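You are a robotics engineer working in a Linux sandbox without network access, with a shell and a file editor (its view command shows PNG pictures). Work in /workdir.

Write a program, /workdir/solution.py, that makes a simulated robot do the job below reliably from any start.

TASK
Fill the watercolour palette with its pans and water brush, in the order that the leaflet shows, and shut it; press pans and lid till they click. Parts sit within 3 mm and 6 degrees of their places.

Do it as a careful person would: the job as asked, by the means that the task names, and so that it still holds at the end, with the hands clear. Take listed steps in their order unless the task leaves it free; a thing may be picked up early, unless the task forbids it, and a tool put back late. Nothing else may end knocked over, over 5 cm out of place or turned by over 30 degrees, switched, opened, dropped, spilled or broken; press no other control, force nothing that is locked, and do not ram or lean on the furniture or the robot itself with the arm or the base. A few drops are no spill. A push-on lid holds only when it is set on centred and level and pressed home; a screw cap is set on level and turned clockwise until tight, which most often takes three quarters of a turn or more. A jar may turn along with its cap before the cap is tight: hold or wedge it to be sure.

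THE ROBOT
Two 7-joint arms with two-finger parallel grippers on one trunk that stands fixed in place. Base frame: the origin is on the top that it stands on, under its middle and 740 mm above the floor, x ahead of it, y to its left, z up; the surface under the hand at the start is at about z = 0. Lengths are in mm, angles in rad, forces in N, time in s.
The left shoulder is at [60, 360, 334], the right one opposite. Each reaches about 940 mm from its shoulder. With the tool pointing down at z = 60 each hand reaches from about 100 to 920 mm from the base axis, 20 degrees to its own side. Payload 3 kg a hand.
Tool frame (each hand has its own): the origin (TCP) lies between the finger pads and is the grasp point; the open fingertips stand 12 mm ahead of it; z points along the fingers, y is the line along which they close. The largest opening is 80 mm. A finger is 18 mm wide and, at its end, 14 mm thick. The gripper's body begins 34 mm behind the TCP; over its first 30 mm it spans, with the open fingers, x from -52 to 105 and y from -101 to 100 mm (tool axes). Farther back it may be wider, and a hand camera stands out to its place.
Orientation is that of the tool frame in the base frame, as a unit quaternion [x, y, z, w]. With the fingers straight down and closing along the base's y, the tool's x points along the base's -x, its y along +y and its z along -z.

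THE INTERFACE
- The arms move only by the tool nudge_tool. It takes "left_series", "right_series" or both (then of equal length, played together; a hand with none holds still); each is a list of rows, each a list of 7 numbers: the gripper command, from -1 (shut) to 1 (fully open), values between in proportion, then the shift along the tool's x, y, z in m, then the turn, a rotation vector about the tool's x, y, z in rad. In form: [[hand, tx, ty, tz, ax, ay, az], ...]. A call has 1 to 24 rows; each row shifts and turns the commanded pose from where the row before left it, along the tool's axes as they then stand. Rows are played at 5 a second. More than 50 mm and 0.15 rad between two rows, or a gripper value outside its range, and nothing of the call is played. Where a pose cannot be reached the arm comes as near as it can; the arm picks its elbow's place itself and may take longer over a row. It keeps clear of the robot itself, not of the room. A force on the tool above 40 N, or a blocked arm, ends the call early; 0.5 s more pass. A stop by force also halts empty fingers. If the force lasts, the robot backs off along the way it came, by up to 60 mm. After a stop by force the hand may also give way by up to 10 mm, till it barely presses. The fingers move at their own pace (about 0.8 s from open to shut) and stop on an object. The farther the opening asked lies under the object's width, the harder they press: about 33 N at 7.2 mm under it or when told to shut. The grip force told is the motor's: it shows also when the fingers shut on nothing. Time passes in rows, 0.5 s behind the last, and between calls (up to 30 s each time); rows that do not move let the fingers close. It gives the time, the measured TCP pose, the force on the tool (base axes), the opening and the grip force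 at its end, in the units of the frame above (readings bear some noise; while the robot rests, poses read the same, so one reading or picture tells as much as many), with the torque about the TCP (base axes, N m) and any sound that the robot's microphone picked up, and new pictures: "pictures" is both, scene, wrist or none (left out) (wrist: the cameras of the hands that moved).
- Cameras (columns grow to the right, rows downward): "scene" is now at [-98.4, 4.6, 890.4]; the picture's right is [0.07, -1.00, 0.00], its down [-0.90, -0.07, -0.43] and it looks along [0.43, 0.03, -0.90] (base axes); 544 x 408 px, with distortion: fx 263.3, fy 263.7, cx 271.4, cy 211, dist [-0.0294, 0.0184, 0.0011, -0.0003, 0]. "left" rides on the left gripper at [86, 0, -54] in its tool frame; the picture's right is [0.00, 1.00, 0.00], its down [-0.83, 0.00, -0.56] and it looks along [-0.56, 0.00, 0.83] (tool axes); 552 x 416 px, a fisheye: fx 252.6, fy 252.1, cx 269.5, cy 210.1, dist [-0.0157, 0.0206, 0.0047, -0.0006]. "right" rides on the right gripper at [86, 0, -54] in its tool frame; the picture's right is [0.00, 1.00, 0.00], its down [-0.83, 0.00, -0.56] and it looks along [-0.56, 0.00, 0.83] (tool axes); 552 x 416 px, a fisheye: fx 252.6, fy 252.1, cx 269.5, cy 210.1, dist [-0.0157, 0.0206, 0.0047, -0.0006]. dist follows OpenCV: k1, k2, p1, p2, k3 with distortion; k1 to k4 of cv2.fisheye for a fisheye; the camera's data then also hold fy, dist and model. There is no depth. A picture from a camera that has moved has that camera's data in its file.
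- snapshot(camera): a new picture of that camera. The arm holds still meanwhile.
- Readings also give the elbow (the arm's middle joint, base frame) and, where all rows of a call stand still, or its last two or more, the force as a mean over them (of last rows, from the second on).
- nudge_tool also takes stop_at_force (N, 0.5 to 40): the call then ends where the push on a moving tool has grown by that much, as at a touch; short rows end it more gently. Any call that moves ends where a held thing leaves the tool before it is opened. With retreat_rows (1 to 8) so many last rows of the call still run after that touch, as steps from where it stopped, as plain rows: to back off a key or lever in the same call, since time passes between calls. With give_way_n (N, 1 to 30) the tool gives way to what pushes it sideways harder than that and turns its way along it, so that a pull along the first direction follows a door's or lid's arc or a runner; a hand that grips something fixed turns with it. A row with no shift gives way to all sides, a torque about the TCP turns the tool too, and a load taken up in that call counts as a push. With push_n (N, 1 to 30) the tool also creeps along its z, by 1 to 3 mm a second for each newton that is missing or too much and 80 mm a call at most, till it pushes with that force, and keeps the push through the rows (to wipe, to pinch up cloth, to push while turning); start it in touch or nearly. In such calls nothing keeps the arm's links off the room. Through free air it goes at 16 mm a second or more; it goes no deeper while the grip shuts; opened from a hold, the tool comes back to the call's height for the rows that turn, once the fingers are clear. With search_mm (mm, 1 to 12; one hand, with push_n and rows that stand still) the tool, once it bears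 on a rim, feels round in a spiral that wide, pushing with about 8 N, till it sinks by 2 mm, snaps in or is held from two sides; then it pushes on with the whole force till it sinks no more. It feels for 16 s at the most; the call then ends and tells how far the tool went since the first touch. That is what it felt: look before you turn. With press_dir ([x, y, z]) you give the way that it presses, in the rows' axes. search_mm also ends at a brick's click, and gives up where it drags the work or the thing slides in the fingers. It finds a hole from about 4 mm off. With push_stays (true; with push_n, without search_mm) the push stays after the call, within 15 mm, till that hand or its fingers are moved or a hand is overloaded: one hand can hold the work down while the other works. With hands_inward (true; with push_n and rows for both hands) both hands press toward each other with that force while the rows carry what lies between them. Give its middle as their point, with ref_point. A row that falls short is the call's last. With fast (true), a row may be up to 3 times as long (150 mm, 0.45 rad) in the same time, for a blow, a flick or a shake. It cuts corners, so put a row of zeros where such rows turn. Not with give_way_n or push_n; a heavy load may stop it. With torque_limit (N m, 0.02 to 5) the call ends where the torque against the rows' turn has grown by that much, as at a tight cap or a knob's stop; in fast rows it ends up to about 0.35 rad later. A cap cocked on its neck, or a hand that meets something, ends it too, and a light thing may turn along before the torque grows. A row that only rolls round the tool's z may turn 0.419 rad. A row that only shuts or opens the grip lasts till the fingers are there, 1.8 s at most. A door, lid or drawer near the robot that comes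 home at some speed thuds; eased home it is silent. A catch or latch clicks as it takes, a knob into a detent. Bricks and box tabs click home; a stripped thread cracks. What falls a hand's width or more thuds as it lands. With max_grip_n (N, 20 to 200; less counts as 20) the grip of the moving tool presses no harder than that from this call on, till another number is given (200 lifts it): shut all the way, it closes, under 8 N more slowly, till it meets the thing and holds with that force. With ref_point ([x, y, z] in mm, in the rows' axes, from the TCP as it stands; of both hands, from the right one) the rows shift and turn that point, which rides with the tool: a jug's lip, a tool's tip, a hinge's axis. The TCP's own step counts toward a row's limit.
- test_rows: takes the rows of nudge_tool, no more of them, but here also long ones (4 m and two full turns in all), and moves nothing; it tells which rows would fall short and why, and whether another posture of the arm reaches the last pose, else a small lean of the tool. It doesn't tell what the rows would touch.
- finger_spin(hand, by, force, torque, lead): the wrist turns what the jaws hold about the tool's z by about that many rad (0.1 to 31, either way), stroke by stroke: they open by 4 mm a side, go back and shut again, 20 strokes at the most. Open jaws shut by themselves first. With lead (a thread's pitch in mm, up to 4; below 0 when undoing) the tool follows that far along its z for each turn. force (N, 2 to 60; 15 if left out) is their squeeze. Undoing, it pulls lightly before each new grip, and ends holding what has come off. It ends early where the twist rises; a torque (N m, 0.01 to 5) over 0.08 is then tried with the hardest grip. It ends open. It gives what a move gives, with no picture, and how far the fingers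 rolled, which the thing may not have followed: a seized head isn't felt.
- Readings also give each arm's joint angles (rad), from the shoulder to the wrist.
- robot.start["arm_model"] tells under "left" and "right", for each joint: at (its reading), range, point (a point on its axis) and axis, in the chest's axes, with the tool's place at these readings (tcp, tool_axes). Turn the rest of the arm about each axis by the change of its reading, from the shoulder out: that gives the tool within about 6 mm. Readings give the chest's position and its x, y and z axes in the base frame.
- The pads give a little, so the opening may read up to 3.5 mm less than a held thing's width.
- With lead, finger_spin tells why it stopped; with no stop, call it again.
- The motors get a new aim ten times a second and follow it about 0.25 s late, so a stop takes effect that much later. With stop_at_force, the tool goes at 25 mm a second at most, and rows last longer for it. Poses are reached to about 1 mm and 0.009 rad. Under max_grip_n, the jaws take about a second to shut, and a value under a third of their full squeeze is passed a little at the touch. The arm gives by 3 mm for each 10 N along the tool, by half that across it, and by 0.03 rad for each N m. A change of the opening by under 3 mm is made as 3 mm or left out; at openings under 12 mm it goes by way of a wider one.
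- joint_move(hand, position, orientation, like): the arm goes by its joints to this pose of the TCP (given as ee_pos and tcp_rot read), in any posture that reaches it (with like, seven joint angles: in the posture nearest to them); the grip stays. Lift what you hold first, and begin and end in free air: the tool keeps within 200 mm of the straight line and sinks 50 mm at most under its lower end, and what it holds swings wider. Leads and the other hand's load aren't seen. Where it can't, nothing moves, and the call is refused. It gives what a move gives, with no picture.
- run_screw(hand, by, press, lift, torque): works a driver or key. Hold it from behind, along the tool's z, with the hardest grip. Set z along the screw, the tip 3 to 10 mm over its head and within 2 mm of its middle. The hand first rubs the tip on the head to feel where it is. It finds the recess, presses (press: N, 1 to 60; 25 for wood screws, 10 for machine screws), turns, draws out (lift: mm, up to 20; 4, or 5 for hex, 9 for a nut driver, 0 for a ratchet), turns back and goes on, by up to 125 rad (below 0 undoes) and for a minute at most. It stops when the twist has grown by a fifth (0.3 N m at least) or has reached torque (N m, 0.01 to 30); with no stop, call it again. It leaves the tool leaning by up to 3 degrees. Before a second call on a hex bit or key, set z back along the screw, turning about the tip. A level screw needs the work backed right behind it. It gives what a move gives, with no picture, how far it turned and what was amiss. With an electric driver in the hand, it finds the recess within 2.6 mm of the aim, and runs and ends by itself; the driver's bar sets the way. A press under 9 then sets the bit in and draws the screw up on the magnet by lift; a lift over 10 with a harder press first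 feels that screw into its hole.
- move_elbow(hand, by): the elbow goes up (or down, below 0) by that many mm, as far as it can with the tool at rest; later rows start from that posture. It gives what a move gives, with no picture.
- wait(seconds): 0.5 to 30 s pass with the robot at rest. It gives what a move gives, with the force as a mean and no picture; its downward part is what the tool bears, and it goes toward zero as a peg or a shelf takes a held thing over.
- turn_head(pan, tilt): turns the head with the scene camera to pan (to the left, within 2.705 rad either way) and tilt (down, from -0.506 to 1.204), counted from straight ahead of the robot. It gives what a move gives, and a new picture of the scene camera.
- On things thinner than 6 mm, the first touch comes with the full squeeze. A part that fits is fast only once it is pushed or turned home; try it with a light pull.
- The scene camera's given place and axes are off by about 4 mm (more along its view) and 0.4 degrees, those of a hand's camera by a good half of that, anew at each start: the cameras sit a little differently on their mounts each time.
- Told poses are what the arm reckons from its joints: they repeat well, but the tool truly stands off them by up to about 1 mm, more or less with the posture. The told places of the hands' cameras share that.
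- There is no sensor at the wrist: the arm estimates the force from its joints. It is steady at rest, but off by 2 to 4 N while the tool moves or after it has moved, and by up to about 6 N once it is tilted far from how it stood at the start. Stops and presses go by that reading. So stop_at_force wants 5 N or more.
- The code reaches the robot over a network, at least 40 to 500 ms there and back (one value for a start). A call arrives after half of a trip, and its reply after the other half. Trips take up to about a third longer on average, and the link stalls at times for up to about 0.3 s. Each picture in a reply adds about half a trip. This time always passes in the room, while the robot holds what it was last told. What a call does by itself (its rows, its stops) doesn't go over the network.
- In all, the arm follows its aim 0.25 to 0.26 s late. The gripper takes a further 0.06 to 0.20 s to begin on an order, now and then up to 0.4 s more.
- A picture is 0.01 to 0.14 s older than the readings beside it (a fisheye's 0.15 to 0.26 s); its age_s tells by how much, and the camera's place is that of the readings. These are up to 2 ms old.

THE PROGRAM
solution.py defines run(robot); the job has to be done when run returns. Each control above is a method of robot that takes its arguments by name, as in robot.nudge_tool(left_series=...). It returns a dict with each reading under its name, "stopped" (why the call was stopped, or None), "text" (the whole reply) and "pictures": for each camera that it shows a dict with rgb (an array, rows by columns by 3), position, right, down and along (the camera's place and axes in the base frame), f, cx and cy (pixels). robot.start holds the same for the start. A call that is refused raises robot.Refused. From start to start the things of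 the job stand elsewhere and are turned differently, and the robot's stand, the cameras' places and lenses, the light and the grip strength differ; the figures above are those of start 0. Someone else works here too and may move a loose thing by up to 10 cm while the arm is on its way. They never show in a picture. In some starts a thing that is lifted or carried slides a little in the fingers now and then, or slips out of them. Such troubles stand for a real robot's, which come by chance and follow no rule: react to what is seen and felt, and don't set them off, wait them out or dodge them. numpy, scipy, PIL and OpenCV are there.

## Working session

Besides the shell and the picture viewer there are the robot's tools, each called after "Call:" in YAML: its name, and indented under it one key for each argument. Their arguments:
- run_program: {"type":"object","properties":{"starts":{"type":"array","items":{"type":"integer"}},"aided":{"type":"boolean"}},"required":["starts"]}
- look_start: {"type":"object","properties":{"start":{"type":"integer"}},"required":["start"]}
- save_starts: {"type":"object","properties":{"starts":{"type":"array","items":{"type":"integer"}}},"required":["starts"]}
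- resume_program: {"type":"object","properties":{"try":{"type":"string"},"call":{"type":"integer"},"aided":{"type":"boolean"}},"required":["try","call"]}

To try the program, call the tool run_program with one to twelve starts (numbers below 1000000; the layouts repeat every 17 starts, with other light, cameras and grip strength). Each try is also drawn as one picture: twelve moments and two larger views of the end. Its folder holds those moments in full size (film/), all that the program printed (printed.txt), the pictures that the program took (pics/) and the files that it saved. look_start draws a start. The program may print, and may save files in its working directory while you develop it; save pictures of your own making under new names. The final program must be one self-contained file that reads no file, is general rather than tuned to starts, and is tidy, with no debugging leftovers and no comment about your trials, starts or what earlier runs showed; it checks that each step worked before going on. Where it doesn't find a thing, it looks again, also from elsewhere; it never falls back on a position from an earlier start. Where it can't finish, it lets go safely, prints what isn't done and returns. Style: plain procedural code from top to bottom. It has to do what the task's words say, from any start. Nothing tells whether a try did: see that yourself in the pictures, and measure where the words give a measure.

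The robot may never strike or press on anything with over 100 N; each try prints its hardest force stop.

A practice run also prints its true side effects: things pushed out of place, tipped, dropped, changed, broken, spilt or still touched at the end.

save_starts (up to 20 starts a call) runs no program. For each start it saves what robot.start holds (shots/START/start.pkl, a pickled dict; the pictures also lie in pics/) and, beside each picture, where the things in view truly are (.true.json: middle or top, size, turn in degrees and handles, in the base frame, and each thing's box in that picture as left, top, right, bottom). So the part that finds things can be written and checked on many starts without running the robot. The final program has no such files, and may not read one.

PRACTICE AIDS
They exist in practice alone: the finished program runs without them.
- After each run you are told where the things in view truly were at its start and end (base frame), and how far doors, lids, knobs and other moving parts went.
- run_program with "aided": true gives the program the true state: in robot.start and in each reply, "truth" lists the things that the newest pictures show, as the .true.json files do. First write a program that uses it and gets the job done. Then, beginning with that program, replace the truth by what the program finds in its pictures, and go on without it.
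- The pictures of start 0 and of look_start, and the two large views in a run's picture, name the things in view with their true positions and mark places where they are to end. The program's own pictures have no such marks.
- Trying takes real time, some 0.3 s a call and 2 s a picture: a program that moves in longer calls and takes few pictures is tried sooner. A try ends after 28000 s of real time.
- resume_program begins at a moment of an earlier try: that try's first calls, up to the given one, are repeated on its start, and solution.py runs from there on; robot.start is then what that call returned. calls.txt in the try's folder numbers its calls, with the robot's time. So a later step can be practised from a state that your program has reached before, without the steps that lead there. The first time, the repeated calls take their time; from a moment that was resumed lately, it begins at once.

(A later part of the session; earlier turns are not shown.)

Call:
run_program:
  starts: [420,421,422,423,424,425,426,430,432,433,435,436]
  aided: true

```text
start 420: the program ran to its end; ended at 584 s after 428 calls; force stops 0; side effects: none; picture: runs/053_start420/film.png
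truly, at the start (base frame, mm): water brush middle [436.0, 190.0, 24.0], turned -180.0 degrees; watercolour pan middle [321.0, 21.0, 12.0], turned -32.0 degrees; watercolour pan middle [426.0, 329.0, 12.0], turned -131.0 degrees; watercolour pan middle [373.0, 40.0, 12.0], turned -96.0 degrees; watercolour pan middle [308.0, 423.0, 11.0], turned -164.0 degrees; watercolour pan middle [382.0, 337.0, 12.0], turned 178.0 degrees; watercolour pan middle [269.0, 347.0, 12.0], turned 81.0 degrees; watercolour pan middle [242.0, 419.0, 12.0], turned -35.0 degrees; palette lid middle [360.0, 190.0, 16.0], turned -90.0 degrees; pocket palette leaflet middle [620.0, 108.0, 133.0], turned -92.0 degrees; small board middle [340.0, 190.0, 12.0], turned -90.0 degrees
truly, at the end (base frame, mm): water brush middle [243.0, 192.0, 18.0], turned -180.0 degrees; watercolour pan middle [267.0, 266.0, 18.0], turned 90.0 degrees; watercolour pan middle [267.0, 241.0, 18.0], turned 90.0 degrees; watercolour pan middle [267.0, 216.0, 18.0], turned -90.0 degrees; watercolour pan middle [268.0, 191.0, 18.0], turned 90.0 degrees; watercolour pan middle [268.0, 166.0, 18.0], turned 91.0 degrees; watercolour pan middle [268.0, 141.0, 18.0], turned -90.0 degrees; watercolour pan middle [268.0, 116.0, 18.0], turned 90.0 degrees; palette lid middle [260.0, 191.0, 19.0], turned -90.0 degrees; watercolour palette middle [260.0, 191.0, 11.0], turned -90.0 degrees; small board middle [340.0, 191.0, 12.0], turned -90.0 degrees; pocket palette leaflet middle [620.0, 108.0, 133.0], turned -92.0 degrees; yellow t-shirt middle [310.0, -248.0, 18.0], its own corners (two of the hem, then the upper outer ends) [[355.0, -184.0, 1.0], [324.0, -123.0, 2.0], [250.0, -194.0, 44.0], [391.0, -178.0, 16.0]],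 the middle of its top edge [319.0, -333.0, 34.0], 29% lying open
The palette is filled and shut.

start 421: the program ran to its end; ended at 558 s after 401 calls; force stops 0; side effects: none; picture: runs/053_start421/film.png
truly, at the start (base frame, mm): water brush middle [386.0, 140.0, 24.0], turned -180.0 degrees; watercolour pan middle [207.0, -22.0, 12.0], turned 83.0 degrees; watercolour pan middle [426.0, 271.0, 6.0], turned -3.0 degrees; watercolour pan middle [234.0, -79.0, 12.0], turned 101.0 degrees; watercolour pan middle [327.0, 257.0, 12.0], turned 90.0 degrees; watercolour pan middle [318.0, -64.0, 12.0], turned 95.0 degrees; watercolour pan middle [333.0, 306.0, 12.0], turned 77.0 degrees; watercolour pan middle [155.0, 161.0, 6.0], turned -179.0 degrees; palette lid middle [310.0, 140.0, 16.0], turned -90.0 degrees; pocket palette leaflet middle [558.0, 104.0, 133.0], turned -88.0 degrees; small board middle [290.0, 140.0, 12.0], turned -90.0 degrees; watercolour palette middle [210.0, 140.0, 11.0], turned -90.0 degrees
truly, at the end (base frame, mm): water brush middle [192.0, 141.0, 18.0], turned 180.0 degrees; watercolour pan middle [217.0, 215.0, 18.0], turned 90.0 degrees; watercolour pan middle [217.0, 190.0, 18.0], turned 90.0 degrees; watercolour pan middle [217.0, 165.0, 18.0], turned 90.0 degrees; watercolour pan middle [217.0, 140.0, 18.0], turned 90.0 degrees; watercolour pan middle [217.0, 115.0, 18.0], turned 90.0 degrees; watercolour pan middle [217.0, 90.0, 18.0], turned -90.0 degrees; watercolour pan middle [217.0, 65.0, 18.0], turned -89.0 degrees; palette lid middle [209.0, 140.0, 19.0], turned -90.0 degrees; watercolour palette middle [209.0, 140.0, 11.0], turned -90.0 degrees; small board middle [290.0, 141.0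, 12.0], turned -90.0 degrees; pocket palette leaflet middle [558.0, 104.0, 133.0], turned -88.0 degrees; yellow t-shirt middle [260.0, -298.0, 18.0], its own corners (two of the hem, then the upper outer ends) [[305.0, -234.0, 1.0], [274.0, -174.0, 2.0], [200.0, -244.0, 44.0], [341.0, -228.0, 16.0]], the middle of its top edge [269.0, -383.0, 34.0], 29% lying open
lid: it slipped out of the fingers; looking again
The palette is filled and shut.

start 422: the program ran to its end; ended at 671 s after 525 calls; force stops 0; side effects: none; picture: runs/053_start422/film.png
truly, at the start (base frame, mm): water brush middle [436.0, 390.0, 24.0], turned -180.0 degrees; watercolour pan middle [400.0, 219.0, 12.0], turned 107.0 degrees; watercolour pan middle [325.0, 528.0, 12.0], turned -175.0 degrees; watercolour pan middle [397.0, 553.0, 12.0], turned -61.0 degrees; watercolour pan middle [227.0, 592.0, 12.0], turned 21.0 degrees; watercolour pan middle [310.0, 172.0, 12.0], turned 25.0 degrees; watercolour pan middle [253.0, 257.0, 12.0], turned -42.0 degrees; watercolour pan middle [477.0, 376.0, 9.0], turned -61.0 degrees; palette lid middle [360.0, 390.0, 16.0], turned -90.0 degrees; small board middle [340.0, 390.0, 12.0], turned -90.0 degrees; watercolour palette middle [260.0, 390.0, 11.0], turned -90.0 degrees; pocket palette leaflet middle [621.0, 417.0, 133.0], turned -88.0 degrees; yellow t-shirt middle [310.0, -48.0, 18.0], its own corners (two of the hem, then the upper outer ends) [[355.0, 16.0, 1.0], [324.0, 76.0, 2.0], [250.0, 6.0, 44.0], [391.0, 22.0, 16.0]], the middle of its top edge [318.0, -133.0, 34.0], 29% lying open
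truly, at the end (base frame, mm): water brush middle [242.0, 395.0, 18.0], turned -180.0 degrees; watercolour pan middle [266.0, 470.0, 18.0], turned -90.0 degrees; watercolour pan middle [266.0, 445.0, 18.0], turned -90.0 degrees; watercolour pan middle [266.0, 420.0, 18.0], turned 90.0 degrees; watercolour pan middle [266.0, 395.0, 18.0], turned 90.0 degrees; watercolour pan middle [266.0, 370.0, 18.0], turned -90.0 degrees; watercolour pan middle [266.0, 345.0, 18.0], turned -90.0 degrees; watercolour pan middle [266.0, 320.0, 18.0], turned 90.0 degrees; palette lid middle [258.0, 395.0, 19.0], turned -90.0 degrees; watercolour palette middle [258.0, 395.0, 11.0], turned -90.0 degrees; small board middle [340.0, 390.0, 12.0], turned -90.0 degrees; pocket palette leaflet middle [621.0, 417.0, 133.0], turned -88.0 degrees; yellow t-shirt middle [310.0, -48.0, 18.0], its own corners (two of the hem, then the upper outer ends) [[355.0, 16.0, 1.0], [324.0, 76.0, 2.0], [250.0, 6.0, 44.0], [391.0, 22.0, 16.0]], the middle of its top edge [318.0, -133.0, 34.0], 29% lying open
The palette is filled and shut.

start 423: the program ran to its end; ended at 560 s after 553 calls; force stops 0; side effects: none; picture: runs/053_start423/film.png
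truly, at the start (base frame, mm): water brush middle [436.0, 190.0, 24.0], turned -180.0 degrees; watercolour pan middle [283.0, 57.0, 12.0], turned 113.0 degrees; watercolour pan middle [386.0, 372.0, 12.0], turned -78.0 degrees; watercolour pan middle [295.0, -51.0, 9.0], turned -132.0 degrees; watercolour pan middle [445.0, 309.0, 12.0], turned -107.0 degrees; watercolour pan middle [476.0, 45.0, 9.0], turned -97.0 degrees; watercolour pan middle [283.0, 336.0, 12.0], turned 99.0 degrees; watercolour pan middle [445.0, 363.0, 12.0], turned -73.0 degrees; palette lid middle [360.0, 190.0, 16.0], turned -90.0 degrees; pocket palette leaflet middle [604.0, 219.0, 133.0], turned -90.0 degrees; small board middle [340.0, 190.0, 12.0], turned -90.0 degrees; watercolour palette middle [260.0, 190.0, 11.0], turned -90.0 degrees
truly, at the end (base frame, mm): water brush middle [243.0, 190.0, 18.0], turned -180.0 degrees; watercolour pan middle [267.0, 264.0, 18.0], turned 90.0 degrees; watercolour pan middle [267.0, 239.0, 18.0], turned -90.0 degrees; watercolour pan middle [267.0, 214.0, 18.0], turned -89.0 degrees; watercolour pan middle [267.0, 189.0, 18.0], turned -90.0 degrees; watercolour pan middle [267.0, 164.0, 18.0], turned -90.0 degrees; watercolour pan middle [267.0, 139.0, 18.0], turned 90.0 degrees; watercolour pan middle [267.0, 114.0, 18.0], turned -90.0 degrees; palette lid middle [259.0, 189.0, 19.0], turned -90.0 degrees; watercolour palette middle [259.0, 189.0, 11.0], turned -90.0 degrees; small board middle [340.0, 191.0, 12.0], turned -90.0 degrees; pocket palette leaflet middle [604.0, 219.0, 133.0], turned -90.0 degrees; yellow t-shirt middle [310.0, -248.0, 18.0], its own corners (two of the hem, then the upper outer ends) [[355.0, -184.0, 1.0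], [324.0, -123.0, 2.0], [250.0, -194.0, 44.0], [391.0, -178.0, 16.0]], the middle of its top edge [319.0, -333.0, 34.0], 29% lying open
pan 5: it slipped out of the fingers; looking again
The palette is filled and shut.

start 424: the program ran to its end; ended at 594 s after 513 calls; force stops 0; side effects: none; picture: runs/053_start424/film.png
truly, at the start (base frame, mm): water brush middle [436.0, 290.0, 24.0], turned -180.0 degrees; watercolour pan middle [362.0, 52.0, 10.0], turned 126.0 degrees; watercolour pan middle [287.0, 473.0, 12.0], turned -92.0 degrees; watercolour pan middle [219.0, 68.0, 12.0], turned -60.0 degrees; watercolour pan middle [368.0, 487.0, 12.0], turned 160.0 degrees; watercolour pan middle [264.0, 162.0, 12.0], turned 21.0 degrees; watercolour pan middle [204.0, 507.0, 9.0], turned 145.0 degrees; watercolour pan middle [394.0, 422.0, 12.0], turned -88.0 degrees; palette lid middle [360.0, 290.0, 16.0], turned -90.0 degrees; pocket palette leaflet middle [602.0, 276.0, 133.0], turned -96.0 degrees; small board middle [340.0, 290.0, 12.0], turned -90.0 degrees; watercolour palette middle [260.0, 290.0, 11.0], turned -90.0 degrees; yellow t-shirt middle [310.0, -148.0, 18.0], its own corners (two of the hem, then the upper outer ends) [[355.0, -84.0, 1.0], [324.0, -23.0, 2.0], [250.0, -94.0, 44.0], [391.0, -78.0, 16.0]], the middle of its top edge [319.0, -233.0, 34.0], 29% lying open
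truly, at the end (base frame, mm): water brush middle [243.0, 290.0, 18.0], turned 180.0 degrees; watercolour pan middle [268.0, 364.0, 18.0], turned 90.0 degrees; watercolour pan middle [268.0, 339.0, 18.0], turned 90.0 degrees; watercolour pan middle [268.0, 314.0, 18.0], turned -90.0 degrees; watercolour pan middle [268.0, 289.0, 18.0], turned 90.0 degrees; watercolour pan middle [268.0, 264.0, 18.0], turned -90.0 degrees; watercolour pan middle [267.0, 239.0, 18.0], turned 90.0 degrees; watercolour pan middle [267.0, 214.0, 18.0], turned -91.0 degrees; palette lid middle [260.0, 289.0, 19.0], turned -90.0 degrees; watercolour palette middle [260.0, 289.0, 11.0], turned -90.0 degrees; small board middle [340.0, 290.0, 12.0], turned -90.0 degrees; pocket palette leaflet middle [602.0, 276.0, 133.0], turned -96.0 degrees; yellow t-shirt middle [310.0, -148.0, 18.0], its own corners (two of the hem, then the upper outer ends) [[355.0, -84.0, 1.0], [324.0, -23.0, 2.0], [250.0, -94.0, 44.0], [391.0, -78.0, 16.0]], the middle of its top edge [319.0, -233.0, 34.0], 29% lying open
The palette is filled and shut.

start 425: the program ran to its end; ended at 474 s after 431 calls; force stops 0; side effects: none; picture: runs/053_start425/film.png
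truly, at the start (base frame, mm): water brush middle [436.0, 140.0, 24.0], turned -180.0 degrees; watercolour pan middle [235.0, -87.0, 12.0], turned 156.0 degrees; watercolour pan middle [228.0, 308.0, 12.0], turned 96.0 degrees; watercolour pan middle [244.0, -33.0, 12.0], turned -159.0 degrees; watercolour pan middle [396.0, 329.0, 12.0], turned -135.0 degrees; watercolour pan middle [355.0, -3.0, 12.0], turned -105.0 degrees; watercolour pan middle [446.0, 296.0, 12.0], turned 103.0 degrees; watercolour pan middle [436.0, 247.0, 12.0], turned -98.0 degrees; palette lid middle [360.0, 140.0, 16.0], turned -90.0 degrees; pocket palette leaflet middle [613.0, 56.0, 133.0], turned -91.0 degrees; small board middle [340.0, 140.0, 12.0], turned -90.0 degrees
truly, at the end (base frame, mm): water brush middle [243.0, 140.0, 18.0], turned 180.0 degrees; watercolour pan middle [267.0, 215.0, 18.0], turned 90.0 degrees; watercolour pan middle [267.0, 190.0, 18.0], turned 90.0 degrees; watercolour pan middle [267.0, 165.0, 18.0], turned -90.0 degrees; watercolour pan middle [267.0, 140.0, 18.0], turned 89.0 degrees; watercolour pan middle [267.0, 115.0, 18.0], turned -90.0 degrees; watercolour pan middle [267.0, 90.0, 18.0], turned 90.0 degrees; watercolour pan middle [267.0, 65.0, 18.0], turned -90.0 degrees; palette lid middle [259.0, 140.0, 19.0], turned -90.0 degrees; watercolour palette middle [259.0, 140.0, 11.0], turned -90.0 degrees; small board middle [340.0, 141.0, 12.0], turned -90.0 degrees; pocket palette leaflet middle [613.0, 56.0, 133.0], turned -91.0 degrees; yellow t-shirt middle [310.0, -298.0, 18.0], its own corners (two of the hem, then the upper outer ends) [[355.0, -234.0, 1.0], [324.0, -173.0, 2.0], [250.0, -244.0, 44.0], [391.0, -228.0, 16.0]],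 the middle of its top edge [319.0, -383.0, 34.0], 29% lying open
lid: it slipped out of the fingers; looking again
The palette is filled and shut.

start 426: the program ran to its end; ended at 708 s after 493 calls; force stops 0; side effects: none; picture: runs/053_start426/film.png
truly, at the start (base frame, mm): water brush middle [436.0, 240.0, 24.0], turned -180.0 degrees; watercolour pan middle [343.0, 71.0, 12.0], turned -151.0 degrees; watercolour pan middle [402.0, 482.0, 9.0], turned -64.0 degrees; watercolour pan middle [267.0, -1.0, 9.0], turned 176.0 degrees; watercolour pan middle [375.0, 426.0, 12.0], turned -139.0 degrees; watercolour pan middle [464.0, 386.0, 12.0], turned 164.0 degrees; watercolour pan middle [281.0, 434.0, 12.0], turned 51.0 degrees; watercolour pan middle [281.0, 371.0, 12.0], turned 175.0 degrees; palette lid middle [360.0, 240.0, 16.0], turned -90.0 degrees; pocket palette leaflet middle [613.0, 211.0, 133.0], turned -91.0 degrees; small board middle [340.0, 240.0, 12.0], turned -90.0 degrees; yellow t-shirt middle [310.0, -198.0, 18.0], its own corners (two of the hem, then the upper outer ends) [[355.0, -134.0, 1.0], [324.0, -74.0, 2.0], [250.0, -144.0, 44.0], [391.0, -128.0, 16.0]], the middle of its top edge [318.0, -283.0, 34.0], 29% lying open; watercolour palette middle [260.0, 240.0, 11.0], turned -90.0 degrees
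truly, at the end (base frame, mm): water brush middle [243.0, 242.0, 18.0], turned 180.0 degrees; watercolour pan middle [268.0, 316.0, 18.0], turned 90.0 degrees; watercolour pan middle [268.0, 291.0, 18.0], turned -90.0 degrees; watercolour pan middle [268.0, 266.0, 18.0], turned 90.0 degrees; watercolour pan middle [268.0, 241.0, 18.0], turned 90.0 degrees; watercolour pan middle [267.0, 216.0, 18.0], turned 90.0 degrees; watercolour pan middle [267.0, 191.0, 18.0], turned -90.0 degrees; watercolour pan middle [267.0, 166.0, 18.0], turned 90.0 degrees; palette lid middle [260.0, 241.0, 19.0], turned -90.0 degrees; watercolour palette middle [260.0, 241.0, 11.0], turned -90.0 degrees; small board middle [340.0, 241.0, 12.0], turned -90.0 degrees; pocket palette leaflet middle [613.0, 211.0, 133.0], turned -91.0 degrees; yellow t-shirt middle [310.0, -198.0, 18.0], its own corners (two of the hem, then the upper outer ends) [[355.0, -134.0, 1.0], [324.0, -74.0, 2.0], [250.0, -144.0, 44.0], [391.0, -128.0, 16.0]], the middle of its top edge [318.0, -283.0, 34.0], 29% lying open
pan 7: it slipped out of the fingers; looking again
The palette is filled and shut.

start 430: the program ran to its end; ended at 670 s after 567 calls; force stops 0; side effects: none; picture: runs/053_start430/film.png
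truly, at the start (base frame, mm): water brush middle [436.0, 390.0, 24.0], turned -180.0 degrees; watercolour pan middle [206.0, 193.0, 10.0], turned 67.0 degrees; watercolour pan middle [203.0, 552.0, 9.0], turned 22.0 degrees; watercolour pan middle [287.0, 213.0, 12.0], turned 153.0 degrees; watercolour pan middle [449.0, 511.0, 12.0], turned 148.0 degrees; watercolour pan middle [439.0, 212.0, 12.0], turned 83.0 degrees; watercolour pan middle [462.0, 572.0, 12.0], turned -15.0 degrees; watercolour pan middle [415.0, 562.0, 12.0], turned -131.0 degrees; palette lid middle [360.0, 390.0, 16.0], turned -90.0 degrees; small board middle [340.0, 390.0, 12.0], turned -90.0 degrees; pocket palette leaflet middle [600.0, 311.0, 133.0], turned -93.0 degrees; watercolour palette middle [260.0, 390.0, 11.0], turned -90.0 degrees; yellow t-shirt middle [310.0, -48.0, 18.0], its own corners (two of the hem, then the upper outer ends) [[355.0, 16.0, 1.0], [324.0, 77.0, 2.0], [250.0, 6.0, 44.0], [391.0, 22.0, 16.0]], the middle of its top edge [319.0, -133.0, 34.0], 29% lying open
truly, at the end (base frame, mm): water brush middle [242.0, 393.0, 18.0], turned -179.0 degrees; watercolour pan middle [266.0, 468.0, 18.0], turned -89.0 degrees; watercolour pan middle [267.0, 443.0, 18.0], turned 90.0 degrees; watercolour pan middle [267.0, 418.0, 18.0], turned -89.0 degrees; watercolour pan middle [267.0, 393.0, 18.0], turned 90.0 degrees; watercolour pan middle [267.0, 368.0, 18.0], turned 91.0 degrees; watercolour pan middle [267.0, 343.0, 18.0], turned -90.0 degrees; watercolour pan middle [267.0, 318.0, 18.0], turned 90.0 degrees; palette lid middle [259.0, 393.0, 19.0], turned -90.0 degrees; watercolour palette middle [259.0, 393.0, 11.0], turned -90.0 degrees; small board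 middle [340.0, 391.0, 12.0], turned -90.0 degrees; pocket palette leaflet middle [600.0, 311.0, 133.0], turned -93.0 degrees; yellow t-shirt middle [310.0, -48.0, 18.0], its own corners (two of the hem, then the upper outer ends) [[355.0, 16.0, 1.0], [324.0, 77.0, 2.0], [250.0, 6.0, 44.0], [391.0, 22.0, 16.0]], the middle of its top edge [319.0, -133.0, 34.0], 29% lying open
The palette is filled and shut.

start 432: the program ran to its end; ended at 613 s after 517 calls; force stops 0; side effects: none; picture: runs/053_start432/film.png
truly, at the start (base frame, mm): water brush middle [436.0, 290.0, 24.0], turned -180.0 degrees; watercolour pan middle [420.0, 135.0, 12.0], turned 166.0 degrees; watercolour pan middle [326.0, 479.0, 12.0], turned -156.0 degrees; watercolour pan middle [454.0, 53.0, 10.0], turned -24.0 degrees; watercolour pan middle [208.0, 433.0, 10.0], turned -176.0 degrees; watercolour pan middle [224.0, 113.0, 12.0], turned -61.0 degrees; watercolour pan middle [358.0, 531.0, 10.0], turned 170.0 degrees; watercolour pan middle [347.0, 116.0, 12.0], turned -38.0 degrees; palette lid middle [360.0, 290.0, 16.0], turned -90.0 degrees; pocket palette leaflet middle [612.0, 232.0, 133.0], turned -87.0 degrees; small board middle [340.0, 290.0, 12.0], turned -90.0 degrees; watercolour palette middle [260.0, 290.0, 11.0], turned -90.0 degrees; yellow t-shirt middle [310.0, -148.0, 18.0], its own corners (two of the hem, then the upper outer ends) [[355.0, -84.0, 1.0], [324.0, -23.0, 2.0], [250.0, -94.0, 44.0], [391.0, -78.0, 16.0]], the middle of its top edge [319.0, -233.0, 34.0], 29% lying open
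truly, at the end (base frame, mm): water brush middle [243.0, 291.0, 18.0], turned -180.0 degrees; watercolour pan middle [267.0, 365.0, 18.0], turned -90.0 degrees; watercolour pan middle [267.0, 340.0, 18.0], turned 90.0 degrees; watercolour pan middle [267.0, 315.0, 18.0], turned 90.0 degrees; watercolour pan middle [268.0, 290.0, 18.0], turned 90.0 degrees; watercolour pan middle [268.0, 265.0, 18.0], turned -90.0 degrees; watercolour pan middle [268.0, 240.0, 18.0], turned 90.0 degrees; watercolour pan middle [268.0, 215.0, 18.0], turned -90.0 degrees; palette lid middle [260.0, 290.0, 19.0], turned -90.0 degrees; watercolour palette middle [260.0, 290.0, 11.0], turned -90.0 degrees; small board middle [340.0, 291.0, 12.0], turned -90.0 degrees; pocket palette leaflet middle [612.0, 232.0, 133.0], turned -87.0 degrees; yellow t-shirt middle [310.0, -148.0, 18.0], its own corners (two of the hem, then the upper outer ends) [[355.0, -84.0, 1.0], [324.0, -23.0, 2.0], [250.0, -94.0, 44.0], [391.0, -78.0, 16.0]], the middle of its top edge [319.0, -233.0, 34.0], 29% lying open
The palette is filled and shut.

start 433: the program ran to its end; ended at 521 s after 440 calls; force stops 0; side effects: none; picture: runs/053_start433/film.png
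truly, at the start (base frame, mm): water brush middle [386.0, 140.0, 24.0], turned -180.0 degrees; watercolour pan middle [188.0, -47.0, 12.0], turned 27.0 degrees; watercolour pan middle [327.0, 13.0, 12.0], turned 180.0 degrees; watercolour pan middle [238.0, 303.0, 12.0], turned 11.0 degrees; watercolour pan middle [296.0, 295.0, 12.0], turned -23.0 degrees; watercolour pan middle [381.0, -17.0, 12.0], turned 56.0 degrees; watercolour pan middle [203.0, 265.0, 12.0], turned -175.0 degrees; watercolour pan middle [402.0, 288.0, 12.0], turned 111.0 degrees; palette lid middle [310.0, 140.0, 16.0], turned -90.0 degrees; pocket palette leaflet middle [582.0, 82.0, 133.0], turned -90.0 degrees; small board middle [290.0, 140.0, 12.0], turned -90.0 degrees
truly, at the end (base frame, mm): water brush middle [192.0, 140.0, 18.0], turned 180.0 degrees; watercolour pan middle [217.0, 214.0, 18.0], turned 90.0 degrees; watercolour pan middle [217.0, 189.0, 18.0], turned -90.0 degrees; watercolour pan middle [217.0, 164.0, 18.0], turned 90.0 degrees; watercolour pan middle [217.0, 139.0, 18.0], turned 90.0 degrees; watercolour pan middle [217.0, 114.0, 18.0], turned 90.0 degrees; watercolour pan middle [217.0, 89.0, 18.0], turned -90.0 degrees; watercolour pan middle [217.0, 64.0, 18.0], turned 90.0 degrees; palette lid middle [209.0, 139.0, 19.0], turned -90.0 degrees; watercolour palette middle [209.0, 139.0, 11.0], turned -90.0 degrees; small board middle [290.0, 141.0, 12.0], turned -90.0 degrees; pocket palette leaflet middle [582.0, 82.0, 133.0], turned -90.0 degrees; yellow t-shirt middle [260.0, -298.0, 18.0], its own corners (two of the hem, then the upper outer ends) [[305.0, -234.0, 1.0], [274.0, -174.0, 2.0], [200.0, -244.0, 44.0], [341.0, -228.0, 16.0]], the middle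 of its top edge [269.0, -383.0, 34.0], 29% lying open
pan 3: it slipped out of the fingers; looking again
The palette is filled and shut.

start 435: the program ran to its end; ended at 702 s after 569 calls; force stops 0; side effects: none; picture: runs/053_start435/film.png
truly, at the start (base frame, mm): water brush middle [436.0, 390.0, 24.0], turned -180.0 degrees; watercolour pan middle [439.0, 190.0, 12.0], turned 55.0 degrees; watercolour pan middle [472.0, 400.0, 10.0], turned 4.0 degrees; watercolour pan middle [455.0, 275.0, 12.0], turned -80.0 degrees; watercolour pan middle [476.0, 513.0, 9.0], turned 101.0 degrees; watercolour pan middle [203.0, 523.0, 9.0], turned -162.0 degrees; watercolour pan middle [223.0, 576.0, 12.0], turned -29.0 degrees; watercolour pan middle [442.0, 589.0, 12.0], turned 29.0 degrees; palette lid middle [360.0, 390.0, 16.0], turned -90.0 degrees; pocket palette leaflet middle [614.0, 348.0, 133.0], turned -88.0 degrees; small board middle [340.0, 390.0, 12.0], turned -90.0 degrees; watercolour palette middle [260.0, 390.0, 11.0], turned -90.0 degrees; yellow t-shirt middle [310.0, -48.0, 18.0], its own corners (two of the hem, then the upper outer ends) [[355.0, 16.0, 1.0], [324.0, 77.0, 2.0], [250.0, 6.0, 44.0], [391.0, 22.0, 16.0]], the middle of its top edge [319.0, -133.0, 34.0], 29% lying open
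truly, at the end (base frame, mm): water brush middle [244.0, 395.0, 18.0], turned 180.0 degrees; watercolour pan middle [268.0, 470.0, 18.0], turned -90.0 degrees; watercolour pan middle [268.0, 445.0, 18.0], turned -90.0 degrees; watercolour pan middle [268.0, 420.0, 18.0], turned -90.0 degrees; watercolour pan middle [268.0, 395.0, 18.0], turned -90.0 degrees; watercolour pan middle [268.0, 370.0, 18.0], turned 89.0 degrees; watercolour pan middle [268.0, 345.0, 18.0], turned -90.0 degrees; watercolour pan middle [268.0, 320.0, 18.0], turned -90.0 degrees; palette lid middle [260.0, 395.0, 19.0], turned -90.0 degrees; watercolour palette middle [260.0, 395.0, 11.0], turned -90.0 degrees; small board middle [340.0, 391.0, 12.0], turned -90.0 degrees; pocket palette leaflet middle [614.0, 348.0, 133.0], turned -88.0 degrees; yellow t-shirt middle [310.0, -48.0, 18.0], its own corners (two of the hem, then the upper outer ends) [[355.0, 16.0, 1.0], [324.0, 77.0, 2.0], [250.0, 6.0, 44.0], [391.0, 22.0, 16.0]], the middle of its top edge [319.0, -133.0, 34.0], 29% lying open
The palette is filled and shut.

start 436: the program ran to its end; ended at 614 s after 557 calls; force stops 0; side effects: none; picture: runs/053_start436/film.png
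truly, at the start (base frame, mm): water brush middle [436.0, 390.0, 24.0], turned -180.0 degrees; watercolour pan middle [219.0, 176.0, 12.0], turned -105.0 degrees; watercolour pan middle [475.0, 415.0, 10.0], turned -161.0 degrees; watercolour pan middle [441.0, 198.0, 12.0], turned -82.0 degrees; watercolour pan middle [363.0, 578.0, 12.0], turned 36.0 degrees; watercolour pan middle [390.0, 268.0, 12.0], turned -101.0 degrees; watercolour pan middle [220.0, 597.0, 12.0], turned 52.0 degrees; watercolour pan middle [307.0, 590.0, 12.0], turned -46.0 degrees; palette lid middle [360.0, 390.0, 16.0], turned -90.0 degrees; small board middle [340.0, 390.0, 12.0], turned -90.0 degrees; watercolour palette middle [260.0, 390.0, 11.0], turned -90.0 degrees; pocket palette leaflet middle [619.0, 364.0, 133.0], turned -92.0 degrees; yellow t-shirt middle [310.0, -48.0, 18.0], its own corners (two of the hem, then the upper outer ends) [[355.0, 16.0, 1.0], [324.0, 76.0, 2.0], [250.0, 6.0, 44.0], [391.0, 22.0, 16.0]], the middle of its top edge [318.0, -133.0, 34.0], 29% lying open
truly, at the end (base frame, mm): water brush middle [242.0, 392.0, 18.0], turned -180.0 degrees; watercolour pan middle [266.0, 468.0, 18.0], turned 90.0 degrees; watercolour pan middle [266.0, 443.0, 18.0], turned 90.0 degrees; watercolour pan middle [266.0, 418.0, 18.0], turned 90.0 degrees; watercolour pan middle [266.0, 393.0, 18.0], turned -89.0 degrees; watercolour pan middle [266.0, 368.0, 18.0], turned -90.0 degrees; watercolour pan middle [266.0, 343.0, 18.0], turned -90.0 degrees; watercolour pan middle [266.0, 318.0, 18.0], turned -90.0 degrees; palette lid middle [258.0, 393.0, 19.0], turned -90.0 degrees; watercolour palette middle [258.0, 393.0, 11.0], turned -90.0 degrees; small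 board middle [340.0, 390.0, 12.0], turned -90.0 degrees; pocket palette leaflet middle [619.0, 364.0, 133.0], turned -92.0 degrees; yellow t-shirt middle [310.0, -48.0, 18.0], its own corners (two of the hem, then the upper outer ends) [[355.0, 16.0, 1.0], [324.0, 76.0, 2.0], [250.0, 6.0, 44.0], [391.0, 22.0, 16.0]], the middle of its top edge [318.0, -133.0, 34.0], 29% lying open
The palette is filled and shut.
```

```bash
cd /workdir/dev; python sm.py '053*'; cat parts/40_find.py
```

```text
053_start420 rr s1.5 c19|r s1.6 c21|r s1.9 c17|lllvr s1.3 c17|r s1.1 c13|r s1.4 c18|r s1.2 c18|r|r c11|
053_start421 r s1.5 c16|r s1.5 c13|r s1.2 c16|r s1.5 c19|r s3.8|r s1.2 c17|r s1.6 c19|r|r!r c10|
053_start422 l s2.6 c11|lvl s0.9F|l s1.2 c13|llvr s1.7 c18|r s0.6 c18|r s1.0 c17|rllvr s1.4 c18|r|rvr c12|
053_start423 r s1.1 c19|rvr s1.2 c21r s1.6 c19|rvr s1.0 c17|rvr s1.3 c22|rvr!r s1.5 c20|r s1.5 c19|lvr s0.9 c21|r|r c12|
053_start424 rvr s1.2 c14|rvr s1.4 c17|r s1.5 c15|lvr s0.9 c12|r s2.0 c14|llllvr s1.4 c15|l s1.3 c11|rF|r c11|
053_start425 r s1.6 c14|rvr s1.3 c15|r s4.9 s2.6 c12|r s1.1 c14|r s1.1 c14|r s1.3 c17|r s0.7 c14|r|r!r c12|
053_start426 r s1.8 c20|lvr s1.3 c17|rvr s1.1 c20|r s1.5 c18|lvr s1.1 c17|l s1.7 c12|rv!r s1.2 c16|r|r c8|
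053_start430 rvl s1.3 c9|lllllvl s1.5 c14|l s1.4 c16|llvr s1.0 c18|rvr s1.3 c19|lvr s1.6 c19|lvr s1.9 c18|r|rvr c13|
053_start432 r s1.2 c18|lvrr s1.8 c19|rvr s1.9 c19|lvr s1.2 c15|r s1.4 c21|lvr s1.5 c17|r s1.6 c14|rF|r c7|
053_start433 r s1.6 c14|rvr s1.6 c12|r!r s1.3 c17|r s1.7 c12|r s1.3 c14|rvr s1.2 c15|r s1.5 c14|r|r c9|
053_start435 ol s0.1|llvl s1.2 c20|lvl s0.3|llvr s1.7 c16|llvr s1.5 c16|lvr s1.1 c20|lvr s1.2 c15|rFF|r c12|
053_start436 ol s1.3 c12|lvl s1.4 c18|rl s1.1 c17|lvr s1.3 c17|r s1.8 c14|lvr s1.4 c15|lvr s1.2 c16|r|rvr c9|


# ---------------------------------------------------------------- finding things

def hue_mask(rgb, hue, within, least):
    c = chroma(rgb)
    return (np.abs(wrap(np.angle(c) - hue)) < within) & (np.abs(c) > least)


def leaflet_frame(x, yaw, lean, y=200.0):
    """The leaflet's face: x runs up it from its foot and z stands out towards the robot."""
    return frame((x, y, 0), turn([0, 0, yaw]) @ turn([0, lean - np.pi / 2, 0]))


def before_leaflet(leaflet, points):
    return (points - leaflet[:3, 3]) @ leaflet[:3, 2]


def find_leaflet(views):
    """The upright plane on which the print agrees best between the pictures."""
    prints = []
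    for view in views:
        v, u = np.mgrid[:view['rgb'].shape[0]:4, :view['rgb'].shape[1]:4]
        free = visible(view, view['eye'] + 300 * sight_lines(view, np.c_[u.ravel(), v.ravel()]), margin=4.0)
        free = cv2.resize(free.reshape(u.shape).astype(np.float32), view['rgb'].shape[1::-1])
        light = np.log(view['rgb'] + 15)
        prints.append((cv2.GaussianBlur(light, (0, 0), 1.5) - cv2.GaussianBlur(light, (0, 0), 7)) * free[..., None])

    def disagreement(plane, step):
        grid = plane_grid(leaflet_frame(*plane), np.arange(25, 220, step), np.arange(-420, 480, step))
        seen = np.array([sample(image, project(view, grid)).ravel() for view, image in zip(views, prints)])
        products = seen @ seen.T
        return 1 - (products.sum() / np.trace(products) - 1) / (len(views) - 1)

    best = min(product(np.arange(380, 680, 10.0), (-0.16, -0.08, 0, 0.08, 0.16), (0.45,)),
               key=lambda plane: disagreement(plane, 8.0))
    simplex = np.array(best) + np.vstack([np.zeros(3), np.diag([6, 0.04, 0.08])])
    result = minimize(disagreement, best, args=(4.0,), method='Nelder-Mead',
                      options=dict(initial_simplex=simplex, xatol=0.1, fatol=1e-4, maxfev=120))
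    return leaflet_frame(*result.x) if result.fun < 0.8 else None


def read_leaflet(view, leaflet):
    """From the leaflet's view from above: the hues in the order of the wells, and whether the brush's barrel
    lies at the first well's end. None unless this picture shows the whole of that view."""
    rgb, seen = rectify(view, plane_grid(leaflet, np.arange(280, 10, -1.0), np.arange(500, -450, -1.0)))
    colours = chroma(rgb)
    inked = cv2.morphologyEx(((np.abs(colours) > 0.2) & seen).astype(np.uint8), cv2.MORPH_CLOSE, np.ones((3, 3)))
    for outline in cv2.findContours(inked, cv2.RETR_EXTERNAL, cv2.CHAIN_APPROX_SIMPLE)[0]:
        u, v, w, h = cv2.boundingRect(outline)
        if not (w > 80 and 0.85 < w / h * PALETTE[0] / PALETTE[1] < 1.15 and cv2.contourArea(outline) > 0.83 * w * h
                and seen[max(v - 2, 0):v + h + 2, max(u - 2, 0):u + w + 2].all()):
            continue
        panel = cv2.resize(rgb[v:v + h, u:u + w], (int(PALETTE[1]), int(PALETTE[0])))
        for picture in (panel, panel[::-1, ::-1]):

            def patch(x, y, rows, columns):
                row, column = int(PALETTE[0] / 2 - x), int(PALETTE[1] / 2 - y)
                return chroma(picture[row - rows:row + rows, column - columns:column + columns].mean(axis=(0, 1)))

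            swatches = np.array([patch(WELL_X, y, 7, 4) for y in WELL_YS])
            apart = np.abs(np.angle(swatches[:, None] / swatches)) + np.eye(len(swatches))
            if np.abs(swatches).min() > 0.25 and apart.min() > 0.17:
                return np.angle(swatches), abs(patch(TROUGH_X, 60, 3, 15)) > abs(patch(TROUGH_X, -60, 3, 15))
    return None


def in_work_area(job, points):
    if job.board is None:
        return True
    return (box_distance(points, job.board, BOARD) < 130) & (before_leaflet(job.leaflet, points) > 0)


def search_shape(job, views, z, feature, parts, turns, count=1):
    """Where a pattern of rectangles (x, y, size, value) matches a feature of the things at height z, as far as
    they have more of it than the board."""
    xs, ys = np.arange(-40, 720, 2.0), np.arange(-320, 820, 2.0)
    grid = plane_grid(frame((0, 0, z)), xs, ys)
    total, weight = np.zeros(grid.shape[:2]), np.full(grid.shape[:2], 1e-3)
    for view in views:
        rgb, seen = rectify(view, grid)
        value, near = 1.0 * feature(rgb, seen), seen * (300 / np.linalg.norm(grid - view['eye'], axis=2)) ** 3
        ground = [] if job.board is None else value[seen & (box_distance(grid, job.board, BOARD + 99 * UP) < 0)]
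        total, weight = total + np.maximum(value - (np.median(ground) if len(ground) else 0), 0) * near, weight + near
    half = int(max(np.hypot(abs(x) + size[0] / 2, abs(y) + size[1] / 2) for x, y, size, _ in parts) / 2) + 1
    image = np.pad((total / weight * in_work_area(job, grid)).astype(np.float32), half)
    a, b = np.meshgrid(*[2.0 * np.arange(-half, half + 1)] * 2, indexing='ij')
    found = []
    for yaw in turns:
        pattern = np.zeros(a.shape, np.float32)
        for x, y, size, value in parts:
            pattern[(np.abs(a * np.cos(yaw) + b * np.sin(yaw) - x) < size[0] / 2)
                    & (np.abs(b * np.cos(yaw) - a * np.sin(yaw) - y) < size[1] / 2)] = value
        pattern[pattern < 0] *= pattern[pattern > 0].sum() / -pattern[pattern < 0].sum()
        match = cv2.matchTemplate(image, pattern / pattern[pattern > 0].sum(), cv2.TM_CCORR)
        i, j = np.unravel_index(match.argmax(), match.shape)
        found.append((match[i, j], xs[i], ys[j], yaw))
    return sorted(found, reverse=True)[:count]


def find_board(job, views):
    def dark(rgb, seen):
        return rgb.max(axis=2) < 0.7 * np.percentile(rgb.max(axis=2)[seen], 80)

    match, x, y, yaw = search_shape(job, views, BOARD[2], dark, [(0, 0, BOARD[:2] + 40, -1), (0, 0, BOARD[:2], 1)],
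                                    np.radians(np.arange(-90, 90, 3)))[0]
    if match < 0.3:
        raise RuntimeError('the board was not found')
    return fit_outline(views, level(x, y, BOARD[2] / 2, yaw), lambda eye: rectangle(BOARD / 2 - UP, -GREY, 8.0),
                       [8, 8, 0.1, 0.001, 0.001, 0.05], (10, 5, 3))[0]


def palette_guesses(job, views):
    parts = [(0, 0, PALETTE[:2] + 12, -1), (0, 0, PALETTE[:2] - 3, 1), (TROUGH_X, 0, TROUGH, -1)]
    parts += [(WELL_X, y, WELL, -1) for y in WELL_YS]
    found = search_shape(job, views, 15, lambda rgb, seen: hue_mask(rgb, 0.74, 0.2, 0.35), parts,
                         np.radians(np.arange(-180, 180, 4)), 4)
    return [level(x, y, PALETTE_Z, yaw) for _, x, y, yaw in found
            if box_distance((x, y, BOARD[2] / 2), job.board, BOARD) < 10]


def lid_guesses(job, views):
    """Where the lid's colour shows and, once it may have come to lie on the palette, places all over that."""
    def slate(rgb, seen):
        c = chroma(cv2.GaussianBlur(rgb, (0, 0), 1)) * np.exp(2.5j)
        return np.clip(c.real - np.abs(c.imag), 0, 0.25) * 4

    found = search_shape(job, views, 20, slate, [(0, 0, LID[:2] + 26, -1), (0, 0, LID[:2] + 2, 1)],
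                         np.radians(np.arange(-90, 90, 4)), 3)
    guesses = [level(x, y, z, yaw) for match, x, y, yaw in found for z in (16, 26) if match > 0.08]
    if 'brush' in job.done:
        for x, y, yaw in product(range(-45, 46, 15), range(-28, 29, 14), (0, 0.17, -0.17)):
            slant = turn([0, 0, yaw]) @ turn([0, 0.26 * np.sign(x), 0])
            guesses.append(job.places['palette'] @ frame((x, y, 15 if x else 11), slant))
    return guesses


def brush_guesses(job, views):
    """Where the barrel's colour shows: at the height of the rests and, once these are known, of the board and lid."""
    barrel = BRUSH[1] / 2 - COLLAR[1]
    return [level(x, y, z, yaw + half) @ frame((0, -COLLAR[1] - barrel / 2, 0))
            for z in ((12, 24, 31) if job.rests else (24,))
            for _, x, y, yaw in search_shape(job, views, z + 1, lambda rgb, seen: hue_mask(rgb, -3.0, 0.3, 0.3),
                                             [(0, 0, (30, barrel + 20), -1), (0, 0, (12, barrel), 1)],
                                             np.radians(np.arange(-90, 90, 3)))
            for half in (0, np.pi)]


def paint_points(frames, points):
    return np.einsum('nij,kj->nki', frames[:, :3, :3], points) + frames[:, None, :3, 3]


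def paint_area(view, frames):
    """How many pixels the paint of pans in these frames would fill."""
    ray = view['eye'] - frames[:, :3, 3] - PAINT[2] * frames[:, :3, 2]
    distance = np.linalg.norm(ray, axis=1)
    facing = (ray * frames[:, :3, 2]).sum(axis=1) / distance
    seen = visible(view, paint_points(frames, corners(2 * PAINT)[1::2])).all(axis=1)
    return 4 * PAINT[0] * PAINT[1] * facing * (view['f'] / distance) ** 2 * (seen & (facing > 0.15))


def paint_match(views, masks, frames):
    """For each frame of a pan: the share of its paint and of the paint's surround that the masks cover, and
    on how many pixels that was seen."""
    frames = np.array(frames)
    inside = paint_points(frames, np.array(list(product((-0.8, -0.4, 0, 0.4, 0.8), (-0.65, 0, 0.65), (1,)))) * PAINT)
    around = paint_points(frames, rectangle(PAINT + [2.5, 2.5, 0], GREY, 6.0)[:, :3])
    areas = np.array([paint_area(view, frames) for view in views])
    weights = np.sqrt(areas) / (np.sqrt(areas).sum(axis=0) + 1e-6)
    covered = [sum(w * sample(mask, project(view, points)).mean(axis=1) for view, mask, w in zip(views, masks, weights))
               for points in (inside, around)]
    return covered[0], covered[1], areas.sum(axis=0)


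def paint_masks(views, hue):
    return [hue_mask(view['rgb'], hue, 0.2, 0.3).astype(np.float32) for view in views]


def floors(job, spot, margin=0.0):
    """The heights at which a pan could stand within the margin of a spot."""
    heights = [0.0]
    for T, size, depths in ((job.board, BOARD, (0,)), (job.places.get('lid'), LID, (0,)),
                            (job.places['palette'], PALETTE, (0, 3.5) + (-8,) * bool(job.done))):
        outside = np.inf if T is None else box_distance(spot, T, [*size[:2], 200])
        if outside < margin:
            heights = heights * bool(outside > -margin) + [T[2, 3] + size[2] / 2 - depth for depth in depths]
    return heights


def pan_guesses(job, views, hue):
    """Frames of a pan, upright, on its side or leaning, that would explain patches of this hue."""
    masks, yaws = paint_masks(views, hue), np.radians(np.arange(0, 360, 15))
    stances = [[turn([0, 0, yaw]) @ turn(tip) for yaw in yaws for tip in tips]
               for tips in ([[0, 0, 0]], [[np.pi / 2, 0, 0], [0, np.pi / 2, 0]], [[0.45, 0, 0], [0, 0.3, 0]])]
    guesses = []
    for view, mask in zip(views, masks):
        _, _, stats, middles = cv2.connectedComponentsWithStats(mask.astype(np.uint8), connectivity=4)
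        for pixels, middle in zip(stats[1:, cv2.CC_STAT_AREA], middles[1:]):
            if pixels < 25:
                continue
            spot = on_height(view, middle, 17)
            full = 4 * PAINT[0] * PAINT[1] * (view['f'] / np.linalg.norm(spot - view['eye'])) ** 2
            if not (0.12 * full < pixels < 1.8 * full and in_work_area(job, spot)[0] and visible(view, spot)[0]):
                continue
            for rarity, turns in enumerate(stances):
                frames = [frame(place - PAINT[2] * R[:, 2], R) for floor in floors(job, spot[0], 20) for R in turns
                          for place in on_height(view, middle, floor + np.abs(R[2]) @ PAN / 2 + PAINT[2] * R[2, 2])]
                inside, around, seen = paint_match(views, masks, frames)
                merit = (inside - around) * np.minimum(seen / 300, 1) ** 0.25 - 0.05 * rarity
                guesses.append((merit.max(), frames[merit.argmax()]))
    return [T for merit, T in sorted(guesses, key=lambda guess: -guess[0])[:6] if merit > 0.4]


def foot(pan):
    points = apply(pan, corners(PAN))
    return points[points[:, 2] < points[:, 2].min() + 0.1].mean(axis=0)


def along_sight(T, eye, rise):
    """A frame moved along the line of sight till it lies so much higher."""
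    return frame(T[:3, 3] + (eye - T[:3, 3]) * rise / (eye[2] - T[2, 3]), T[:3, :3])


def propped(job, pan, name):
    """Whether there is something beside a leaning pan that it could lean on."""
    return any(T[2, 3] + size[2] / 2 > foot(pan)[2] + 2 and box_distance(apply(pan, corners(PAN)), T, size).min() < 8
               for T, size in obstacles(job, name))


def fit_pan(job, views, name, guess):
    """The best of the ways in which a pan near the guess could rest: on a face, or leaning on something."""
    hue, axis = job.hues[name], np.abs(guess[2, :3]).argmax()
    masks = paint_masks(views, hue)

    def fit(start, spread, reaches):
        return fit_outline(views, start, lambda eye: pan_edges(eye, hue, guess[2, :3]), spread, reaches)[:2]

    free = fit(guess, [5, 5, 2.5, 0.25, 0.25, 0.3], (3, 2, 1, 1))[0]
    eye = max(views, key=lambda view: paint_area(view, free[None])[0])['eye']
    flat = frame(free[:3, 3], turn(-tilt_to(free[:3, axis] * np.sign(free[2, axis]))) @ free[:3, :3])
    fits = [(guess, 0.0)]
    for start, spread in ((flat, [3, 3, 0.2, 0.003, 0.003, 0.2]), (free, [3, 3, 0.7, 0.1, 0.1, 0.2])):
        for floor in floors(job, foot(start), 9):
            T, share = fit(along_sight(start, eye, floor - foot(start)[2]), spread, (2.5, 1.5, 1, 1))
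            (inside,), (around,), (pixels,) = paint_match(views, masks, [T])
            merit = max((inside - around) * (0.6 + 0.4 * share), 0.6 * share * (inside > 0.8)) * (pixels > 60)
            if T[2, 2] < 0.5 and all(angle_between(view['eye'] - T[:3, 3], T[:3, 2]) > 1.0 for view in views):
                merit = max(merit, 0.6 * share)
            rarity = 0.03 * (T[2, 2] < 0.5) + 0.08 * (start is free) + 0.06 * (abs(floor - foot(guess)[2]) > 2)
            if floor in floors(job, foot(T), 6) and (start is flat or propped(job, T, name)):
                fits.append((T, merit - rarity))
    return max(fits, key=lambda fit: fit[1])


def fit_palette(job, views, guess):
    blockers = [(views[-1]['tool'] @ job.grip, SIZES[job.held])] if job.held else []
    T, share, hits = fit_outline(views, level(*guess[:2, 3], PALETTE_Z, heading(guess)),
                                 lambda eye: palette_edges(eye, job.done, job.hues), [6, 6, 2, 0.004, 0.004, 0.1],
                                 (4, 2, 1, 1), blockers=blockers)
    return T, (share - 0.15) * (hits > 35)


def fit_thing(job, views, name, guess):
    """The frame of a thing that lies near the guess, and how well the pictures bear it out, from 0 to 1.
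    The lid and the brush keep the height of the guess, and lie level, unless they clearly lie otherwise."""
    if name == 'palette':
        return fit_palette(job, views, guess)
    if name in PANS:
        return fit_pan(job, views, name, guess)
    model, faint, roll = (lid_edges, 0.025, 1) if name == 'lid' else (brush_edges, 0.06, 0.01)
    if angle_between(guess[:3, 2], UP) < 0.07:
        guess = level(*guess[:3, 3], heading(guess))
    kept, freed = (fit_outline(views, guess, model, [6, 6, z, tilt, tilt * roll, 0.1], (6, 4, 2, 1.2, 1.2), faint,
                               axes=guess[:3, :3]) for z, tilt in ((0.5, 0.003), (5, 0.15)))
    T, share, hits = freed if freed[1] > kept[1] + 0.15 else kept
    return T, share * (hits > 25)


def find_thing(job, views, name, least):
    """The frame of a thing that may lie anywhere in the pictures, or None if none is borne out this well."""
    if name in PANS:
        guesses, least = pan_guesses(job, views, job.hues[name]), 0.65
    else:
        guesses = {'palette': palette_guesses, 'lid': lid_guesses, 'brush': brush_guesses}[name](job, views)
    T, merit = max((fit_thing(job, views, name, guess) for guess in guesses), key=lambda fit: fit[1], default=(None, 0))
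    return T if merit > least else None


def bright_patch(light, size):
    """(contrast, row, column, yaw) of the patch of this size that is most clearly brighter than all its sides."""
    found = []
    for yaw in np.radians(np.arange(0, 180, 10)):
        R, steps = turn([0, 0, yaw])[:2, :2], []
        for axis, sign in product((0, 1), (1, -1)):
            out, run = sign * R[:, axis], R[:, 1 - axis] * (size[1 - axis] / 2 - 3)
            steps.append(sum(s * np.roll(light, -np.rint(out * (size[axis] / 2 - 2 * s) + k * run).astype(int), (0, 1))
                             for k in (-1, 0, 1) for s in (1, -1)))
        contrast = np.nan_to_num(np.min(steps, axis=0))
        found.append((contrast.max(), *np.unravel_index(contrast.argmax(), contrast.shape), yaw))
    return max(found)


def find_bare_pan(job, views, name):
    """The frame of a pan in the last picture that turns its paint away from all of them, or None. Where either
    way round would do, the paint is taken to face away from the board, as when a pan has tipped off it."""
    view, xs, fits = views[-1], np.arange(-220, 221.0), []
    v, u = np.mgrid[:view['rgb'].shape[0], :view['rgb'].shape[1]]
    ground = on_height(view, np.c_[u.ravel(), v.ravel()], 3)
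    free = visible(view, ground, [(T, size + 4) for T, size in obstacles(job, name)[:-1]]) & in_work_area(job, ground)
    free &= np.linalg.norm(ground - view['eye'], axis=1) < 340
    light = np.where(free.reshape(u.shape), np.log(view['rgb'].min(axis=2) + 10), np.nan).astype(np.float32)
    for floor, tip in product((0, BOARD[2]), ([np.pi, 0, 0], [np.pi / 2, 0, 0], [0, np.pi / 2, 0])):
        size = np.abs(turn(tip)) @ PAN
        grid = plane_grid(frame((*view['eye'][:2], floor + size[2])), xs, xs)
        _, row, column, yaw = bright_patch(cv2.GaussianBlur(sample(light, project(view, grid)), (3, 3), 1), 0.97 * size)
        for half in (0, np.pi):
            guess = frame(grid[row, column] - size[2] / 2 * UP, turn([0, 0, yaw + half]) @ turn(tip))
            T, merit = fit_pan(job, [view], name, guess)
            inward = box_distance(apply(T, UP), job.board, BOARD) < box_distance(T[:3, 3], job.board, BOARD) - 0.5
            unseen = sum(max(0, paint_area(other, T[None])[0] - 150) for other in views)
            fits.append((T, merit - 0.06 * (inward and T[2, 2] > -0.5) - unseen / 500))
    T, merit = max(fits, key=lambda fit: fit[1])
    print('   bare', round(merit, 2), brief(T))  # dev
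    return T if merit > 0.45 else None


def refit(job, views, name):
    """Updates a thing's place, and tells whether it still lay where it was last seen. A filled palette that
    does not show is under its lid, and keeps its place."""
    before = job.places[name]
    T, merit = (None, 0) if before is None else fit_thing(job, views, name, before)
    doubtful = merit < (0.4 if name in ('palette', 'brush') or job.clicked else 0.65)
    found = find_thing(job, views, name, max(0.4, merit + (0.12 if name == 'lid' else 0.05))) if doubtful else None
    T = found if found is not None or merit < 0.4 else T
    job.places[name] = before if T is None and name == 'palette' and 'brush' in job.done else T
    print('   refit', name, round(merit, 2), found is not None, brief(T))  # dev
    return T is not None and before is not None and np.linalg.norm(T[:3, 3] - before[:3, 3]) < 12


def fit_grip(job, view, height=None):
    """Updates where the held thing sits in the fingers. Its pitch changes only if the picture leaves no doubt.
    One picture tells little of a pan's height: unless that is given, a pan that shows much lower has slid down."""
    name, tool, pinch = job.held, view['tool'], np.linalg.inv(job.grip)[:3, 3] * [0, 1, 0]
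    before = tool @ job.grip
    if name in PANS:
        model, spread, faint = partial(held_pan_edges, hue=job.hues[name]), [0.05, 4, 0.1, 0.005, 0.001, 0.001], 0.05
    elif name == 'lid':
        model, spread, faint = lid_edges, [0.3, 0.5, 0.6, 0.01, 0.004, 0.02], 0.025
    else:
        model, spread, faint = brush_edges, [0.3, 0.3, 0.25, 0.05, 0.001, 0.02], 0.06
    fits = []
    for shift, pitch in product((0, -5, 5), (0, -0.05, 0.05, -0.12, 0.12, -0.25, 0.25, -0.45, 0.45)):
        guess = before @ frame(pinch, turn([pitch, 0, 0])) @ frame((0, shift, 0))
        T, share, hits = fit_outline([view], guess, lambda eye: model(eye + pinch) - np.r_[pinch, np.zeros(9)], spread,
                                     (3, 2, 1, 1), faint, axes=before[:3, :3], margin=0.0)
        rarity = (0.035 if name == 'brush' else 0.02) * abs(shift) + 0.2 * (pitch != 0) + 0.2 * abs(pitch)
        fits.append((share - rarity, T @ frame(-pinch), share, hits))
    _, T, share, hits = max(fits, key=lambda fit: fit[0])
    nearer, ray = (T[:3, 3] - before[:3, 3]) @ tool[:3, 0], view['eye'] - T[:3, 3]
    if height is not None:
        T = along_sight(T, view['eye'], height - T[2, 3])
    elif name in PANS and nearer > 1.3:
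        T = along_sight(T, view['eye'], -nearer * ray[2] / (ray @ tool[:3, 0]))
    print('   grip', name, round(share, 2), hits, brief(np.linalg.inv(tool @ job.grip) @ T))  # dev
    if share < {'brush': 0.33, 'lid': 0.18}.get(name, 0.5) or hits < 20:
        raise RuntimeError(f'{name} does not show where it was gripped')
    job.grip = np.linalg.inv(tool) @ T
```

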